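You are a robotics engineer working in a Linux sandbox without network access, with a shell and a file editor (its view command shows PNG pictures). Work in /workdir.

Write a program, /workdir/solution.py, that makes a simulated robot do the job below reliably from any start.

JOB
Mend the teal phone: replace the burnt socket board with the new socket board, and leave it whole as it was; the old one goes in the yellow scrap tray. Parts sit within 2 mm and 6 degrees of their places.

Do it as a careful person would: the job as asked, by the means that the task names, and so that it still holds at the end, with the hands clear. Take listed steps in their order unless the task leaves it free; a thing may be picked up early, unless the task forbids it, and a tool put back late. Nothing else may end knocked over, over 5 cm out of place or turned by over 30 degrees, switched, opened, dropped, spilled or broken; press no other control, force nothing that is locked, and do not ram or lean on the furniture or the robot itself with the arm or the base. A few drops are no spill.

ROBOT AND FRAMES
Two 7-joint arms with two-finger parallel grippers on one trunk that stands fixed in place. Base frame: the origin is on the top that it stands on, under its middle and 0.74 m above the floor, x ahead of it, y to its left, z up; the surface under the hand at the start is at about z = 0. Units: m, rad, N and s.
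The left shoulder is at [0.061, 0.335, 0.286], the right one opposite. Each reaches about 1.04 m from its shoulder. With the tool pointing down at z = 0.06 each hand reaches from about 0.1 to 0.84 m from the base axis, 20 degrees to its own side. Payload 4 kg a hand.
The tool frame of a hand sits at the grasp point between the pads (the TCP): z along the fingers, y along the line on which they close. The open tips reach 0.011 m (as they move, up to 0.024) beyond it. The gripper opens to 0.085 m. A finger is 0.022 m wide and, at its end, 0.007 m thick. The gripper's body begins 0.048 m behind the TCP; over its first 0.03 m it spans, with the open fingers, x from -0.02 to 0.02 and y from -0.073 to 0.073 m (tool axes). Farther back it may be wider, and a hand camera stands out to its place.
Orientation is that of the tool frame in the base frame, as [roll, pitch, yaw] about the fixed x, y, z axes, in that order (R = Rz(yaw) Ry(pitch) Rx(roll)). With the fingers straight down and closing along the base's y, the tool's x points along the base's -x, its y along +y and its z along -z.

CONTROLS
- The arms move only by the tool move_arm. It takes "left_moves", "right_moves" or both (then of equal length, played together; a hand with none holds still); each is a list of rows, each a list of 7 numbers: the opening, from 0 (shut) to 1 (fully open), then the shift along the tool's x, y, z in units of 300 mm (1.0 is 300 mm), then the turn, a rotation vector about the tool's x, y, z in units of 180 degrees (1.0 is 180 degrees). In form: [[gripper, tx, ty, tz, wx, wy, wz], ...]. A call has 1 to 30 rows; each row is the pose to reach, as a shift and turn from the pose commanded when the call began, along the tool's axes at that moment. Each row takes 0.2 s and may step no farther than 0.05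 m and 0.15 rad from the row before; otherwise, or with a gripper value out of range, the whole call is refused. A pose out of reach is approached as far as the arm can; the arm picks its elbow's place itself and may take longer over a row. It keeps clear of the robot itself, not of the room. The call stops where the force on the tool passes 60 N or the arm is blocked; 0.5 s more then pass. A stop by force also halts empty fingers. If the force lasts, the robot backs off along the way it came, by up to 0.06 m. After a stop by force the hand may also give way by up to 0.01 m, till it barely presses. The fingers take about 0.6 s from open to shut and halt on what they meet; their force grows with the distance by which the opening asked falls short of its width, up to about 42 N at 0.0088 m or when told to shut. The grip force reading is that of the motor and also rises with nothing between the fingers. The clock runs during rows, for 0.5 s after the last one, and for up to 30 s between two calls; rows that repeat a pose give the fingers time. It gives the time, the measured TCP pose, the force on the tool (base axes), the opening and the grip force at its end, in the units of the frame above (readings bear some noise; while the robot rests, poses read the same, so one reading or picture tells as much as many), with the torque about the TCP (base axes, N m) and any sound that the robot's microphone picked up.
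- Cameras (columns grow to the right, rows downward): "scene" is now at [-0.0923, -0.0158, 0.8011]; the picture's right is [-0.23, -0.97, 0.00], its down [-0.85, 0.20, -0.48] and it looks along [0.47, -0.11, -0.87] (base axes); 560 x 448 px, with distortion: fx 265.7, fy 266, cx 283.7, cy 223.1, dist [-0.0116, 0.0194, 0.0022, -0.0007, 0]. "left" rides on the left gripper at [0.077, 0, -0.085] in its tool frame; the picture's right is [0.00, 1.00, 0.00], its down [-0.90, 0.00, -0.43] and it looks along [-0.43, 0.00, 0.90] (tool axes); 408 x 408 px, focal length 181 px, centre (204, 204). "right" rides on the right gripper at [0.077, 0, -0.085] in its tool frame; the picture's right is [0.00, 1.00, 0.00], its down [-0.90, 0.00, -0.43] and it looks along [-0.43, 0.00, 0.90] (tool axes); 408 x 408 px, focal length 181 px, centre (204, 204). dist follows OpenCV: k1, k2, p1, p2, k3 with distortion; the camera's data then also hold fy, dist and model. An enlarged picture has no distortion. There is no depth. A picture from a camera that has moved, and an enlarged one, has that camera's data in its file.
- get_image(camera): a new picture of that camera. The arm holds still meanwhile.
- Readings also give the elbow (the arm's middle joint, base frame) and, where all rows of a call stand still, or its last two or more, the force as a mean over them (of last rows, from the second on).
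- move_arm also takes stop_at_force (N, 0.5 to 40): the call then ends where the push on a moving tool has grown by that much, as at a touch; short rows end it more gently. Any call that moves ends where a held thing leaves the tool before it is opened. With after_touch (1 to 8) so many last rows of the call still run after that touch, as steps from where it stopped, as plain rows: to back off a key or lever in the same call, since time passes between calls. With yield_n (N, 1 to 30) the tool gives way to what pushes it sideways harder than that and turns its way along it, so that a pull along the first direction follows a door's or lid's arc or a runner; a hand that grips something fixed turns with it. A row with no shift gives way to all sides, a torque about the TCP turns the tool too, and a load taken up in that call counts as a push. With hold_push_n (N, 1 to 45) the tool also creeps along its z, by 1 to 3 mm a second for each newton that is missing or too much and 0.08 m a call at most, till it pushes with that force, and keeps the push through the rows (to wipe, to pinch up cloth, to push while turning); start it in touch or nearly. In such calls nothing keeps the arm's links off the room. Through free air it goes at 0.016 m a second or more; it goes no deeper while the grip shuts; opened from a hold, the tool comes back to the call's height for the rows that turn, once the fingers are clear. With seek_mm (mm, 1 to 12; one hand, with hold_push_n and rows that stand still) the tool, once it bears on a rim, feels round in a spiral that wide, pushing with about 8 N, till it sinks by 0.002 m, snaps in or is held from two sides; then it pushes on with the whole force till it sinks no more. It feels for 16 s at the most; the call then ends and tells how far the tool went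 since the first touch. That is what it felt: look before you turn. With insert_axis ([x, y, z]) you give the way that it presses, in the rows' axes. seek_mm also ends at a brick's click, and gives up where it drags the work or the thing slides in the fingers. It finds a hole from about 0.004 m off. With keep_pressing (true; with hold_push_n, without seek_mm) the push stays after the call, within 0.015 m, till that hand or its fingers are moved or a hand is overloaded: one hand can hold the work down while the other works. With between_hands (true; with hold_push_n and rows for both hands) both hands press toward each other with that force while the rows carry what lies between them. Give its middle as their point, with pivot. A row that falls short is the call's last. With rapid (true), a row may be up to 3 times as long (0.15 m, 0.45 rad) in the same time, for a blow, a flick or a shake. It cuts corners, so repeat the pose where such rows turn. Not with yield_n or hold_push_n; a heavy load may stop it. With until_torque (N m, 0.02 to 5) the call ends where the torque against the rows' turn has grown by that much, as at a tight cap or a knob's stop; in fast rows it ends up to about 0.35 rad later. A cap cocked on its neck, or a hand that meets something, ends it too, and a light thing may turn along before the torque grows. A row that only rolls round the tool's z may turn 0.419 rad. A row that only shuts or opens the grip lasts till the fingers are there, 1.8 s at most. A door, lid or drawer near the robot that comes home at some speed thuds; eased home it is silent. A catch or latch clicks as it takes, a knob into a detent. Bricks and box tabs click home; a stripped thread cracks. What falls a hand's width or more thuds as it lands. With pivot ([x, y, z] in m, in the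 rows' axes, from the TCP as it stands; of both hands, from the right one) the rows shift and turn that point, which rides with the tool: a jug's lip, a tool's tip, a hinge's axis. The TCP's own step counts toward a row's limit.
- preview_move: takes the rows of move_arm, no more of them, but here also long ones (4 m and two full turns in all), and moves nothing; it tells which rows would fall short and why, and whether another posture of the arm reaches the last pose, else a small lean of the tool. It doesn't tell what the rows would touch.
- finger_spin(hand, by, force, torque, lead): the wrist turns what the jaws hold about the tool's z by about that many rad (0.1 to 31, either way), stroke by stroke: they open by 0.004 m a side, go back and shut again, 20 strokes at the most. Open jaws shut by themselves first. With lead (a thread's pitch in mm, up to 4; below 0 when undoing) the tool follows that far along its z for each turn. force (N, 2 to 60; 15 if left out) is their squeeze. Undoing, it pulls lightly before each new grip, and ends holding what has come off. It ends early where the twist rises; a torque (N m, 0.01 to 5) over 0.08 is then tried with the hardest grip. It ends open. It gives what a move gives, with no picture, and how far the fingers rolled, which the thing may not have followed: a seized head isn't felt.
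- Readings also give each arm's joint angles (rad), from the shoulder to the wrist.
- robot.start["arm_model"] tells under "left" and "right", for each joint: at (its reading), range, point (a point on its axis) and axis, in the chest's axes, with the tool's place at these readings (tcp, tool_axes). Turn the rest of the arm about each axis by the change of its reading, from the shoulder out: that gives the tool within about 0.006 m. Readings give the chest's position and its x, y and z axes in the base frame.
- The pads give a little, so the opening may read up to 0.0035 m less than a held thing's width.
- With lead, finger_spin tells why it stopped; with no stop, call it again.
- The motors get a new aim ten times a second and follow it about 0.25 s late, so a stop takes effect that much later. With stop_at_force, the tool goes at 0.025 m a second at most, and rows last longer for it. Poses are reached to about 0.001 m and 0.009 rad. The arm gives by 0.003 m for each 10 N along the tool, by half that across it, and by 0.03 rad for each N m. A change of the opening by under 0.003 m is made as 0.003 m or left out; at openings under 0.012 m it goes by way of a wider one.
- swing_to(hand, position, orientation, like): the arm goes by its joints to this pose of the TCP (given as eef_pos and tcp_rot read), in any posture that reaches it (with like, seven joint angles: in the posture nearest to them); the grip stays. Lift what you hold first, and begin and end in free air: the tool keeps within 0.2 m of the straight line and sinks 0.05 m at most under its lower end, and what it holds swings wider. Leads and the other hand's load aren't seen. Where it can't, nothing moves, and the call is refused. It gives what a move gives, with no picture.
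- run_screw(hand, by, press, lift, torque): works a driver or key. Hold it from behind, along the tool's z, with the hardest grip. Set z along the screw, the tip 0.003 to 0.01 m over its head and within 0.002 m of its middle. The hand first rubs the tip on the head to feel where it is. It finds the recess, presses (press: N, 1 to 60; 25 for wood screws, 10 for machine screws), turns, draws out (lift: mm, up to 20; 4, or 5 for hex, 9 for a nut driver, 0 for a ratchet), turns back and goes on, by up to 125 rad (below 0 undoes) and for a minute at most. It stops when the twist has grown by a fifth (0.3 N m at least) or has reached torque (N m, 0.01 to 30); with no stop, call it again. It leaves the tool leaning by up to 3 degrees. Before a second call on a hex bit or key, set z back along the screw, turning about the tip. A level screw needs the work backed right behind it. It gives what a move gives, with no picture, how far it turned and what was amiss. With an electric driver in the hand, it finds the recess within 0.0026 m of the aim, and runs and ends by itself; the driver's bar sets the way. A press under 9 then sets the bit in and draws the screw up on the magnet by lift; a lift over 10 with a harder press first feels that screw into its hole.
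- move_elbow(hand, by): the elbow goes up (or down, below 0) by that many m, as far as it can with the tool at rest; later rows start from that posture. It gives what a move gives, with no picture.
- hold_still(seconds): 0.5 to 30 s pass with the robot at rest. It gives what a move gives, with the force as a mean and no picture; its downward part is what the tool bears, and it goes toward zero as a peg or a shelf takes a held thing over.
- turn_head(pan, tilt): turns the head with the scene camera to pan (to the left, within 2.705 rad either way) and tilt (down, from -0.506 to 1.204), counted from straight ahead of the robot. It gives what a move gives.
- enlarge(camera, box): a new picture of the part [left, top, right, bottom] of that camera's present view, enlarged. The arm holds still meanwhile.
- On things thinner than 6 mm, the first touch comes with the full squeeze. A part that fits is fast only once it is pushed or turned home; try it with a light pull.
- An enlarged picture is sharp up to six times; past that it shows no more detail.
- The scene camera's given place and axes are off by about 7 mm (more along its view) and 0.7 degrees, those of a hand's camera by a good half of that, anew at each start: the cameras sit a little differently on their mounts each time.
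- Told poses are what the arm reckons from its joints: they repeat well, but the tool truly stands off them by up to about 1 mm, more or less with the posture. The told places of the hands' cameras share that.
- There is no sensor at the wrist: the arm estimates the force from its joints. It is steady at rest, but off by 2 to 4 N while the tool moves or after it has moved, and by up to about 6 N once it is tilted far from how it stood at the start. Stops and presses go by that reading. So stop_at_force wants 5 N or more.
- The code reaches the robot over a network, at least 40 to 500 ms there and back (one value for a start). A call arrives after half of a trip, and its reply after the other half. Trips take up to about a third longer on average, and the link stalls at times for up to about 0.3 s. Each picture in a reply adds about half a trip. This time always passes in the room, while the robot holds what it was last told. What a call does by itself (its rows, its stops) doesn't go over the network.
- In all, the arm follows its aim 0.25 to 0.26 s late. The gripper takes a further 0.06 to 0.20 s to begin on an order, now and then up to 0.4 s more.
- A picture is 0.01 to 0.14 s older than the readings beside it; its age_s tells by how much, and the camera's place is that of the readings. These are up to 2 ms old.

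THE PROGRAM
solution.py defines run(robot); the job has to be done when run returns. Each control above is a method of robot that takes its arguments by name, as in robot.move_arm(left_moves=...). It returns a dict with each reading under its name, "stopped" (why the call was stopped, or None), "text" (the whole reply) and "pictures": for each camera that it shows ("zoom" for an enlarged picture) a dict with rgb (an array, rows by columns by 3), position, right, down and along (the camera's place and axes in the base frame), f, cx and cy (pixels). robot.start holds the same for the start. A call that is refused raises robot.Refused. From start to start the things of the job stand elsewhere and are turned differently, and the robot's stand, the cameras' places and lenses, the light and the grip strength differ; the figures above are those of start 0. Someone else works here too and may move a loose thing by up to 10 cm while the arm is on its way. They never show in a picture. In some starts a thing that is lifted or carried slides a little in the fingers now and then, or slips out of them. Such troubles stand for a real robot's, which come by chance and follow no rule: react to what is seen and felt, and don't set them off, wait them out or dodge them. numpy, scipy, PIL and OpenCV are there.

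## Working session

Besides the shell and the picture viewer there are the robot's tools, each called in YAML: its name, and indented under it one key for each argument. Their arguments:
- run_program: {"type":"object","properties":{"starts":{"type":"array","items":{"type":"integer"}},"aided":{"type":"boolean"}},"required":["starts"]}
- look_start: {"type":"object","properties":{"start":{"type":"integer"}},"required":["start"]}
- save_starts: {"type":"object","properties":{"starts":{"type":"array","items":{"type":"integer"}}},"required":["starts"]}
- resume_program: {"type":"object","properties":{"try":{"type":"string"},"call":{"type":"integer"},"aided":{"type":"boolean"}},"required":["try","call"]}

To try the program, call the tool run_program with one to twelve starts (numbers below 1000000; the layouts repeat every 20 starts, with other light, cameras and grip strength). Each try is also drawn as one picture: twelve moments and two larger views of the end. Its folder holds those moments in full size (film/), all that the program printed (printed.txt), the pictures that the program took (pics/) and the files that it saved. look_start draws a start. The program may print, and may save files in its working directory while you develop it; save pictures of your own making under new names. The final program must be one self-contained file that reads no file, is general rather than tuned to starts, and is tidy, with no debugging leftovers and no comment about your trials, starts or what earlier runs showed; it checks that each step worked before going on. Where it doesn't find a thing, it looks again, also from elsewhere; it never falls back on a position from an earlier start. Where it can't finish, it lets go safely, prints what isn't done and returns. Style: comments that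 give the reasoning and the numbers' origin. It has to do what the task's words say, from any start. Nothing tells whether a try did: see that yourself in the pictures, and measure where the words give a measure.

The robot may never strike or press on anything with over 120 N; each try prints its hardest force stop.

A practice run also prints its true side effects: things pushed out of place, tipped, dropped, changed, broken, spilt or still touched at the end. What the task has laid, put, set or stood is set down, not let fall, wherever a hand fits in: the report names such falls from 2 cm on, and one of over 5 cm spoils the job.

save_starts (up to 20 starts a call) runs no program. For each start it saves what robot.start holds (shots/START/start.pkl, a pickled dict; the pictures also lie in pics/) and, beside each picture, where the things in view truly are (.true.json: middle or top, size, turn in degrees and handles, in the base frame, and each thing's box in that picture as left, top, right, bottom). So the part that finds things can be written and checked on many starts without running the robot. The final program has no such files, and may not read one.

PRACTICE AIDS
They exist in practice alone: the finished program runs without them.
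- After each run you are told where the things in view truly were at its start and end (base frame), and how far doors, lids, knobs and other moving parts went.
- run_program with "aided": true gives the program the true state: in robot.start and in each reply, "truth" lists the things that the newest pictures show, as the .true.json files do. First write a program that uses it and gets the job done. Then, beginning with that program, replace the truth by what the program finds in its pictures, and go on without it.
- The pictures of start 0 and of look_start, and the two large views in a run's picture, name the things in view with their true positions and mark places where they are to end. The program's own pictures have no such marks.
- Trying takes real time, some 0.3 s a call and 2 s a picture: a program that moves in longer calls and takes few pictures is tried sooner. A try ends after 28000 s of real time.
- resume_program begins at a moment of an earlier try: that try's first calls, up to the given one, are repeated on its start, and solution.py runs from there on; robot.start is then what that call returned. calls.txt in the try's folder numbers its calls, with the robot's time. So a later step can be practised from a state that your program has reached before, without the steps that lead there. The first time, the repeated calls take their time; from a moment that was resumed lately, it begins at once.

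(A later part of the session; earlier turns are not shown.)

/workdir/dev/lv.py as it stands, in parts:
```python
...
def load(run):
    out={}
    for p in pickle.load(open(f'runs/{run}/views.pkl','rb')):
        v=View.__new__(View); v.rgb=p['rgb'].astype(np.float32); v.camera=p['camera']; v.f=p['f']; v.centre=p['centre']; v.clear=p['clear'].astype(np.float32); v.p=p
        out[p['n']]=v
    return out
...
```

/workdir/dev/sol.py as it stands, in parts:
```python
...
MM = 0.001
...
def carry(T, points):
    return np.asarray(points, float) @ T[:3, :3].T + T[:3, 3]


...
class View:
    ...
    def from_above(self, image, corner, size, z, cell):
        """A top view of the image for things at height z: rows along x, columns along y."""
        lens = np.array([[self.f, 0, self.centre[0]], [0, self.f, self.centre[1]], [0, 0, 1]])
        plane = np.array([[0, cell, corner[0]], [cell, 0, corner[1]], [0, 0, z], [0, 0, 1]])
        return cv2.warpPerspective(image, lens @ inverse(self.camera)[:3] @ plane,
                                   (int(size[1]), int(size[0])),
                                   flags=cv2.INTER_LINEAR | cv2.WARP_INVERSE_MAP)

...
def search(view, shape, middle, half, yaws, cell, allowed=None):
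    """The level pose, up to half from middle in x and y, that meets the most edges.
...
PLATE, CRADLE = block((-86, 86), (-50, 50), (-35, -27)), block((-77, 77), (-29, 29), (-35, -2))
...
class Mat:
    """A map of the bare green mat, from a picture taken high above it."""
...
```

```bash
cd /workdir && sed -n '160,300p' runs/024_start24/log.txt | grep -v 'search' | cut -c1-200
```

```text
    fit spot<find<bring q1.00 [ 305.59 -139.84    6.21   -0.52    0.36   -0.12] d [ 0.04  0.2   0.08 -0.19  0.15  0.01]
    fit spot<find<bring q1.00 [ 305.59 -139.84    6.21   -0.52    0.36   -0.12] d [ 0.14  0.3   0.08 -0.52  0.36  0.01]
    fit settle<bring<run q1.00 [ 305.63 -139.83    6.11   -0.      0.      0.02] d [ 0.04  0.01 -0.01 -0.    0.    0.13]
96 t137 pick<bring<run [ 306.6 -140.1   30.8] [-0.   0.1  0.2] F [-0.4 -0.3 -0.8] w53.7 g0
97 t138 pick<bring<run [ 307.4 -140.3   27.5] [-0.   0.1  0.2] F [-0.1  0.2 -0.2] w53.7 g0
98 t140 lower<pick<bring [ 307.4 -139.7   23.9] [-0.   0.1  0.2] F [0.5 0.5 0.9] w53.7 g0
99 t141 fingers<pick<bring [ 307.4 -139.7   24. ] [-0.2 -0.4  0.1] F [0.9 0.5 0.9] w45.9 g44
100 PIC check_grip<check_grip<pick [149, 176, 269, 296]
    fit check_grip<check_grip<pick q1.00 [ 305.56 -139.99    6.08   -0.19    0.3    -0.09] d [-0.07 -0.16 -0.03 -0.18  0.3  -0.11]
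    fit check_grip<check_grip<pick q1.00 [ 305.56 -139.99    6.08   -0.19    0.3    -0.09] d [ 0.02 -0.06 -0.03 -0.19  0.3  -0.11]
    hold off nominal [-0.47 -0.22 -0.44  0.02  0.7  -0.18]
101 t144 pick<bring<run [ 307.5 -140.1   36.1] [-0.2 -0.4  0.2] F [ 0.  -0.1  0.3] w45.9 g44
102 t145 travel<insert<fit_in [ 307.3 -139.7   65.8] [-0.2 -0.4  0.2] F [-0.3  0.3 -0.5] w45.9 g44
103 t147 travel<insert<fit_in [233.3 -40.3  66.1] [-0.3 -0.   0.1] F [-0.6  0.3  1. ] w33.7 g0 stopped in row 5 (right hand): the held thing left the tool; the commanded pose is now the measured one
!!!! the loudspeaker slipped out of the fingers
104 t148 withdraw<withdraw<bring [233.  -40.1  75.2] [-0.  -0.   0.1] F [ 0.   0.5 -1.2] w33.7 g0
105 t149 travel<spot<find [231.8 -40.7  75. ] [-0.  -0.   0.1] F [-0.8 -0.5 -0.1] w53.7 g0
106 PIC spot<find<bring [162, 164, 254, 256]
    fit spot<find<bring q0.18 [229.73 -40.94   7.53   0.34  -7.36  -0.01] d [-1.6  -0.32  1.53  0.34 -7.36  0.09]
    fit spot<find<bring q0.26 [226.57 -44.52   6.06  -0.72   4.36   0.93] d [ 0.24  0.4   0.06 -0.73  4.36  1.02]
107 t151 travel<recognise<recognise [230.9 -40.5 120.3] [-0.  -0.   0.1] F [ 0.9 -0.7 -0.1] w85.3 g0
108 PIC recognise<recognise<guesses [136, 122, 278, 264]
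    RECOG loudspeaker 1 [256.66 -92.86  35.14  -0.34   9.4   -5.21]
109 t154 travel<spot<find [256.7 -92.9 119.9] [ 0.1  0.1 -5.4] F [-1.   0.5 -0.4] w54.4 g0
110 t156 travel<spot<find [256.1 -92.8  82.2] [-0.1  0.  -5.3] F [-0.4  0.6  0. ] w54.4 g0
111 PIC spot<find<bring [157, 171, 259, 273]
    fit spot<find<bring q0.69 [257.56 -91.16  34.97   0.84  11.38  -3.38] d [ 0.76  1.78 -0.03  0.94  2.01  1.91]
    fit spot<find<bring q0.58 [254.15 -97.98  35.54   4.81   1.82  -0.83] d [ 0.39 -0.82  0.4   4.8   1.83 -0.67]
112 t158 travel<overlook<guesses [290.2 -60.  270. ] [ 0.1 -0.1 -0.1] F [-0.2  1.2  0.6] w85.3 g0
113 PIC overlook<guesses<find None
114 PIC overlook<guesses<find [0, 0, 228, 228]
115 PIC overlook<guesses<find [180, 0, 408, 228]
116 t176 travel<recognise<recognise [ 265.8 -105.9  119.4] [-0.1 -0.1 -0.1] F [ 0.1  0.  -0.6] w85.3 g0
117 PIC recognise<recognise<guesses [136, 122, 280, 266]
    RECOG loudspeaker 0 [ 267.22 -103.84   10.8    12.47   -0.6     4.38]
118 t179 travel<spot<find [ 267.4 -103.6  119.7] [-0.1 -0.1  4.6] F [-0.3  0.2  0.9] w54.4 g0
119 t182 travel<spot<find [ 266.6 -103.5   75.2] [-0.1 -0.1  4.6] F [-0.6 -0.3  0.6] w54.4 g0
120 PIC spot<find<bring [161, 166, 255, 260]
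    fit spot<find<bring q1.00 [ 267.38 -103.49   10.93   12.64   -0.37    4.41] d [0.18 0.36 0.04 0.18 0.23 0.01]
    fit spot<find<bring q1.00 [ 267.43 -103.49   10.83   12.27   -0.36    4.27] d [ 0.3   0.45  0.03 12.27 -0.31  4.76]
!!!! WIPE loudspeaker [ 267.38 -103.49   10.93   12.64   -0.37    4.41] start [267.38 -83.61] way [ -0.01 -20.  ] 0.0
121 t186 travel<wipe<wipe [267.3 -83.8  74.9] [ 0.1  0.1 90.2] F [-0.7 -0.5 -0.3] w0.0 g35
122 t191 lower<wipe<wipe [268.  -83.8  38. ] [ 0.1  0.1 90.1] F [ 0.6 -0.4  1. ] w0.0 g34 stopped in row 22 (right hand): the force on the tool changed by as much as was asked; the commanded pose now 
123 t192 lower<wipe<wipe [268.  -83.7  38. ] [ 0.1  0.1 90. ] F [0.8 0.1 0.7] w0.0 g34 stopped in row 3 (right hand): the force on the tool changed by as much as was asked; the commanded pose now lies
124 t193 wipe<wipe<wipe_off_holder [267.9 -83.8  38. ] [ 0.1  0.1 90. ] F [ 0.4 -0.2  3.2] w0.0 g34
125 t195 wipe<wipe<wipe_off_holder [ 268.  -103.7   35.8] [ 0.1  0.1 90. ] F [-0.7  0.6  1.2] w0.0 g35
126 t197 travel<spot<find [ 267.4 -104.1   75.7] [ 0.1  0.1 90. ] F [-0.1 -0.6 -1.5] w0.0 g35
127 t200 travel<spot<find [ 267.7 -113.3   74.6] [-0.   0.2  4.5] F [ 0.3 -0.3  1.1] w54.4 g0
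128 PIC spot<find<bring [162, 164, 254, 256]
    fit spot<find<bring q0.75 [ 267.8  -113.06    6.11   -0.05    0.4     3.55] d [ 0.46  0.39  0.11 -0.04  0.4  -0.97]
    fit spot<find<bring q1.00 [ 268.06 -116.08    5.96   -0.39    0.33    3.35] d [ 0.06 -0.4  -0.04 -0.37  0.34 -1.17]
    fit settle<bring<run q1.00 [ 267.99 -116.08    6.09   -0.      0.      3.45] d [-0.07  0.   -0.03 -0.    0.    0.1 ]
!!!! WIPE loudspeaker [ 267.99 -116.08    6.09   -0.      0.      3.45] start [ 267.99 -116.08] way [ 0.01 -8.92] 0.0
129 t204 travel<wipe<wipe [ 267.7 -116.    75.3] [-0.2 -0.2 90.1] F [-0.4  0.2 -0.4] w0.0 g33
130 t210 lower<wipe<wipe [ 267.9 -115.9   30. ] [-0.3 -0.3 89.9] F [-0.5 -1.   1.2] w0.0 g33 stopped in row 26 (right hand): the force on the tool changed by as much as was asked; the commanded pose n
131 t211 lower<wipe<wipe [ 267.9 -115.9   30. ] [-0.3 -0.3 89.9] F [-0.2 -0.1 -0.1] w0.0 g32 stopped in row 3 (right hand): the force on the tool changed by as much as was asked; the commanded pose no
132 t212 wipe<wipe<lay_right [ 267.7 -115.9   29.8] [-0.3 -0.3 89.9] F [-0.5 -0.7  3.2] w0.0 g34
133 t214 wipe<wipe<lay_right [ 267.8 -123.1   29.9] [-0.  -0.5 90. ] F [-1.6  2.5  4.8] w0.0 g32
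134 t215 travel<spot<find [ 268.  -125.    73.7] [-0.3 -0.3 89.9] F [ 1.1  0.1 -0.6] w0.0 g32
135 t219 travel<spot<find [ 268.1 -121.1   74.3] [0.1 0.2 3.6] F [ 0.1  0.4 -0.4] w54.1 g0
136 PIC spot<find<bring [163, 164, 255, 256]
    fit spot<find<bring q0.75 [ 270.73 -120.08    6.37   -0.32    0.51    3.58] d [ 2.76  0.3   0.37 -0.3   0.52  0.13]
    fit spot<find<bring q1.00 [ 271.08 -123.07    6.08   -0.41    0.35    3.5 ] d [-0.33 -0.31  0.08 -0.4   0.36  0.05]
    fit settle<bring<run q1.00 [ 271.07 -123.06    6.1    -0.      0.      3.61] d [-0.01  0.01 -0.02 -0.    0.    0.11]
137 t222 pick<bring<run [ 272.3 -123.2   29.9] [0.1 0.3 3.7] F [ 0.3  0.6 -0.1] w54.1 g0
138 t223 pick<bring<run [ 272.5 -123.1   27.6] [0.1 0.2 3.7] F [0.  0.  0.8] w54.1 g0
139 t224 lower<pick<bring [ 272.7 -122.6   27.8] [0.3 0.1 3.7] F [ 0.7 -0.7  1.9] w54.1 g0 stopped in row 3 (right hand): the force on the tool changed by as much as was asked; the commanded pose now 
!!!! the fingers met something above the loudspeaker
140 t225 fingers<withdraw<withdraw [ 272.6 -122.9   27.1] [0.3 0.1 3.6] F [-0.7 -0.2  0.3] w59.8 g0
141 t227 withdraw<withdraw<bring [ 272.4 -123.5   75.2] [-0.2  0.2  3.8] F [-1.   0.3 -0.1] w59.8 g0
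142 t229 travel<spot<find [ 271.4 -122.7   75.1] [-0.4 -0.2  3.7] F [-1.   0.3 -0.3] w54.1 g0
143 PIC spot<find<bring [162, 163, 254, 255]
    fit spot<find<bring q1.00 [ 271.25 -123.15    6.09   -0.45    0.29    3.44] d [ 0.17 -0.1  -0.01 -0.44  0.3  -0.17]
    fit spot<find<bring q1.00 [ 271.25 -123.15    6.1    -0.45    0.29    3.44] d [ 0.28 -0.   -0.   -0.45  0.3  -0.17]
    fit settle<bring<run q1.00 [ 271.24 -123.14    6.1    -0.      0.      3.57] d [-0.01  0.01 -0.02 -0.    0.    0.12]
144 t232 pick<bring<run [ 272.3 -123.2   30.2] [-0.4 -0.2  3.7] F [-1.3  1.1  0.1] w54.1 g0
145 t233 pick<bring<run [ 273.  -122.9   27.7] [0.3 0.  3.7] F [0.4 1.4 0.3] w54.1 g0
146 t234 lower<pick<bring [ 273.4 -122.5   27.7] [ 0.4 -0.   3.7] F [0.  0.3 3.1] w54.1 g0 stopped in row 3 (right hand): the force on the tool changed by as much as was asked; the commanded pose now 
!!!! the fingers met something above the loudspeaker
147 t235 fingers<withdraw<withdraw [ 273.4 -122.3   27.7] [ 0.4 -0.   3.7] F [-0.5  1.4  1.6] w59.8 g0
148 t237 withdraw<withdraw<bring [ 272.5 -122.6   74.7] [ 0.4 -0.   3.7] F [-0.1 -0.9 -0.5] w59.8 g0
149 t238 travel<spot<find [ 271.4 -122.9   74.6] [-0.1  0.2  3.2] F [ 0.1 -0.3 -0.2] w54.1 g0
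150 PIC spot<find<bring [162, 164, 254, 256]
    fit spot<find<bring q1.00 [ 271.04 -123.29    6.27   -0.51    0.26    3.44] d [-0.21 -0.14  0.17 -0.5   0.27 -0.12]
    fit spot<find<bring q1.00 [ 271.04 -123.29    6.28   -0.52    0.25    3.45] d [-0.11 -0.04  0.17 -0.51  0.27 -0.12]
    fit settle<bring<run q1.00 [ 271.11 -123.27    6.12   -0.      0.      3.59] d [ 0.07  0.01 -0.   -0.    0.    0.14]
151 t242 pick<bring<run [ 272.2 -123.5   30.4] [-0.1  0.3  3.7] F [ 0.6 -1.6  1.1] w54.1 g0
152 t243 pick<bring<run [ 272.3 -123.1   27.9] [-0.3 -0.2  3.7] F [-0.7  0.3  1.8] w54.1 g0
153 t244 lower<pick<bring [ 272.7 -124.1   24.1] [-0.3 -0.2  3.6] F [ 0.3 -2.2  0.9] w53.7 g0
154 t245 fingers<pick<bring [ 273.1 -122.8   24.3] [-0.3 -0.2  3.6] F [ 0.7 -0.3  3.6] w45.9 g44
155 PIC check_grip<check_grip<pick [149, 176, 269, 296]
    fit check_grip<check_grip<pick q1.00 [ 271.   -123.42    6.16   -0.24    0.28    3.44] d [-0.12 -0.14  0.04 -0.23  0.29 -0.14]
    fit check_grip<check_grip<pick q1.00 [ 271.   -123.42    6.16   -0.24    0.28    3.44] d [-0.02 -0.05  0.04 -0.23  0.29 -0.15]
    hold off nominal [-0.71 -0.41 -0.66  0.03  0.52 -0.14]
156 t248 pick<bring<run [ 272.5 -123.4   36.2] [-0.4 -0.2  3.6] F [-0.2  0.4  0.6] w45.9 g44
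157 t249 travel<insert<fit_in [ 272.6 -123.9   64.9] [-0.4 -0.2  3.6] F [-0.8 -1.2  1.9] w45.9 g44
158 t251 travel<insert<fit_in [233.2 -40.5  66. ] [0.2 0.  0.1] F [ 0.2  0.  -0.8] w45.9 g44
159 t252 insert<fit_in<bring [233.5 -40.4  59.3] [0.2 0.  0.1] F [-0.6  0.2  0.2] w45.9 g44
160 PIC check_grip<check_grip<insert [148, 176, 268, 296]
    fit check_grip<check_grip<insert q1.00 [231.41 -40.69  41.39   0.23   0.45  -0.11] d [ 0.12  0.05  0.22 -0.01 -0.07 -0.06]
    fit check_grip<check_grip<insert q1.00 [231.41 -40.69  41.39   0.16   0.39  -0.14] d [ 0.22  0.15  0.22  0.16  0.39 -0.08]
    hold off nominal [-0.59 -0.35 -0.44  0.02  0.45 -0.2 ]
    fit check_phone<insert<fit_in q0.94 [274.01 -40.31  35.27  -0.     0.    -0.04] d [ 0.01  0.3   0.15 -0.    0.   -0.03]
161 t254 insert<fit_in<bring [234.6 -39.9  56.6] [0.2 0.  0.1] F [-0.5  0.3 -1.6] w45.9 g44
162 t255 insert<fit_in<bring [234.7 -40.   55.5] [0.2 0.  0.1] F [-0.2  0.1 -0.4] w45.9 g44
163 t256 lower<insert<fit_in [234.7 -40.   52.6] [0.2 0.  0.1] F [-0.6  0.7  0.3] w45.9 g44 stopped in row 5 (right hand): the force on the tool changed by as much as was asked; the commanded pose now
164 t258 lower<insert<fit_in [234.7 -40.   52.6] [0.2 0.  0.1] F [-1.2  0.7  0.4] w45.9 g44 stopped in row 3 (right hand): the force on the tool changed by as much as was asked; the commanded pose now
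```

```bash
cd /workdir && cat dev/pv.py; cat dev/lv.py | head -40; export PYTHONPATH=dev:$PYTHONPATH; grep PIC runs/024_start24/log.txt | sed -n '20,45p' | cut -c1-80
```

```text
"""pv.py out.png run cols size n1 n2 ... : montage of the views with these call numbers"""
import sys,pickle,cv2,numpy as np
out,run,cols,size=sys.argv[1],sys.argv[2],int(sys.argv[3]),int(sys.argv[4])
P={p['n']:p for p in pickle.load(open(f'runs/{run}/views.pkl','rb'))}
ims=[]
for n in sys.argv[5:]:
    p=P[int(n)]; im=cv2.resize(p['rgb'],(size,size),interpolation=cv2.INTER_CUBIC)[...,::-1].copy()
    cv2.putText(im,f"{n} {p['who'][:22]}",(4,14),0,0.45,(0,255,255),1); ims.append(im)
while len(ims)%cols: ims.append(np.zeros_like(ims[0]))
cv2.imwrite(out,np.vstack([np.hstack(ims[i:i+cols]) for i in range(0,len(ims),cols)]))
import pickle,sys
from sol import *
import sol
np.set_printoptions(precision=2,suppress=True,linewidth=200)
def six(T): return np.r_[T[:3,3]/MM,turn_of(T)/DEG]
def load(run):
    out={}
    for p in pickle.load(open(f'runs/{run}/views.pkl','rb')):
        v=View.__new__(View); v.rgb=p['rgb'].astype(np.float32); v.camera=p['camera']; v.f=p['f']; v.centre=p['centre']; v.clear=p['clear'].astype(np.float32); v.p=p
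        out[p['n']]=v
    return out
def overlay(v,pairs,k=2,gain=1.0):
    im=cv2.resize(np.clip(v.rgb*gain,0,255).astype(np.uint8),None,fx=k,fy=k,interpolation=cv2.INTER_CUBIC)[...,::-1].copy()
    for shape,T in pairs:
        pts,pix,nor,off,h,sc=v.edges(shape,T,1*MM)
        for p,hh in zip(pix,h):
            c=(128,128,128) if np.isnan(hh) else (0,255,0) if hh>0.25 else (0,0,255)
            cv2.circle(im,tuple(np.round((p+0.5)*k-0.5).astype(int).tolist()),1,c,-1)
    return im
def rect(v,T,x,y,z=0.0,k=8,gain=1.0,grid=5):
    """top view in frame T; x down, y right (mm ranges)"""
    xs=np.arange(x[0],x[1],1/k); ys=np.arange(y[0],y[1],1/k)
    P=np.stack(np.broadcast_arrays(xs[:,None],ys[None,:],z),-1)*MM
    im=np.clip(sample(v.rgb,v.project(carry(T,P)))*gain,0,255).astype(np.uint8)[...,::-1].copy()
    for a in range(int(np.ceil(x[0]/grid))*grid,int(x[1]),grid):
        i=int((a-x[0])*k); cv2.line(im,(0,i),(8,i),(0,255,255),1); cv2.putText(im,str(a),(10,i+4),0,0.35,(0,255,255),1)
    for a in range(int(np.ceil(y[0]/grid))*grid,int(y[1]),grid):
        j=int((a-y[0])*k); cv2.line(im,(j,0),(j,8),(0,255,255),1); cv2.putText(im,str(a),(j-8,20),0,0.35,(0,255,255),1)
    return im
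def hcat(ims):
    h=max(i.shape[0] for i in ims); return np.hstack([np.pad(i,((0,h-i.shape[0]),(0,4),(0,0))) for i in ims])
80 PIC check_grip<check_grip<pick [157, 186, 259, 288]
85 PIC check_grip<check_grip<insert [158, 186, 260, 288]
93 PIC spot<find<bring [164, 176, 252, 264]
95 PIC spot<find<bring [163, 165, 255, 257]
100 PIC check_grip<check_grip<pick [149, 176, 269, 296]
106 PIC spot<find<bring [162, 164, 254, 256]
108 PIC recognise<recognise<guesses [136, 122, 278, 264]
111 PIC spot<find<bring [157, 171, 259, 273]
113 PIC overlook<guesses<find None
114 PIC overlook<guesses<find [0, 0, 228, 228]
115 PIC overlook<guesses<find [180, 0, 408, 228]
117 PIC recognise<recognise<guesses [136, 122, 280, 266]
120 PIC spot<find<bring [161, 166, 255, 260]
128 PIC spot<find<bring [162, 164, 254, 256]
136 PIC spot<find<bring [163, 164, 255, 256]
143 PIC spot<find<bring [162, 163, 254, 255]
150 PIC spot<find<bring [162, 164, 254, 256]
155 PIC check_grip<check_grip<pick [149, 176, 269, 296]
160 PIC check_grip<check_grip<insert [148, 176, 268, 296]
168 PIC spot<press_home<fit_in [158, 170, 260, 272]
177 PIC spot<find<bring [157, 169, 259, 271]
179 PIC spot<find<bring [121, 124, 295, 298]
184 PIC check_grip<check_grip<pick [92, 125, 326, 359]
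189 PIC check_grip<check_grip<insert [93, 128, 325, 360]
197 PIC spot<press_home<fit_in [109, 124, 309, 324]
206 PIC spot<find<bring [110, 125, 308, 323]
```

```bash
cd /workdir && export PYTHONPATH=dev:$PYTHONPATH; python3 dev/pv.py /tmp/a.png 024_start24 4 330 106 108 111 117 120 128 136 155
```

```text
(no output)
```

View /tmp/a.png

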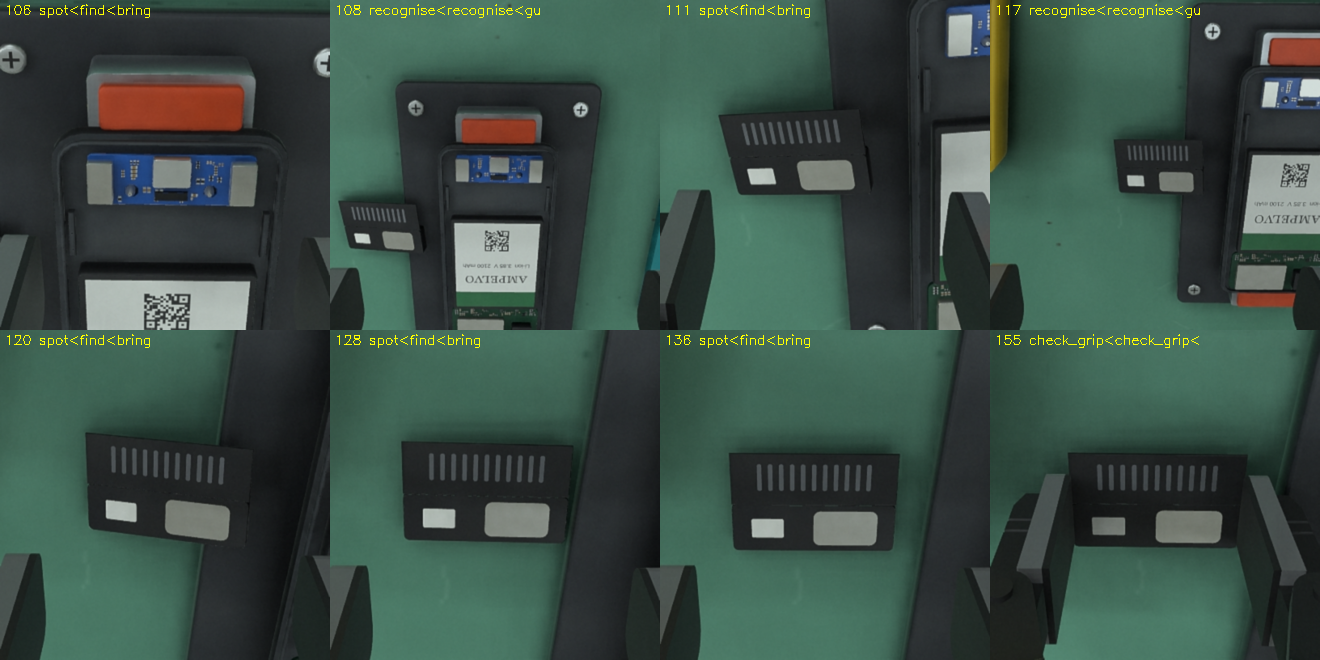

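```bash
cd /workdir && export PYTHONPATH=dev:$PYTHONPATH; cat > dev/mm.py <<'E'
"""mm.py out run... : mat maps"""
from lv import *
ims=[]
for run in sys.argv[2:]:
    st=pickle.load(open(f'runs/{run}/state.pkl','rb')); m=Mat.__new__(Mat); vars(m).update(st['mat'])
    v=min(load(run).items())[1]
    im=np.clip(v.from_above(v.rgb,m.corner,m.covered.shape,0,m.CELL),0,255).astype(np.uint8)[...,::-1].copy()
    im=cv2.resize(im,None,fx=1.7,fy=1.7)
    for mask,c in ((m.covered,(0,255,255)),(m.tall,(0,0,255))):
        cs,_=cv2.findContours(cv2.resize(mask,im.shape[1::-1],interpolation=cv2.INTER_NEAREST),cv2.RETR_LIST,cv2.CHAIN_APPROX_SIMPLE); cv2.drawContours(im,cs,-1,c,1)
    px=lambda P:np.round(((P[:,:2]-m.corner)/m.CELL*1.7)[:,::-1]).astype(np.int32)
    cv2.polylines(im,[cv2.convexHull(px(carry(st['phone'],PLATE)))],True,(255,255,255))
    import re
    for l in open(f'runs/{run}/log.txt'):
        if 'fingers<let_go<park' in l:
            p=np.array([[float(x) for x in re.search(r'\[(.*?)\]',l).group(1).split()]])*MM; cv2.circle(im,tuple(px(p)[0].tolist()),4,(255,0,255),-1)
    cv2.putText(im,run,(5,15),0,0.5,(255,255,255)); ims.append(im)
if len(ims)%2: ims.append(ims[0]*0)
cv2.imwrite(sys.argv[1],np.vstack([np.hstack(ims[i:i+2]) for i in range(0,len(ims),2)]))
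E
python3 dev/mm.py /tmp/a.png 024_start25 024_start31 024_start34 023_start20 024_start26 024_start33
```

```text
(no output)
```

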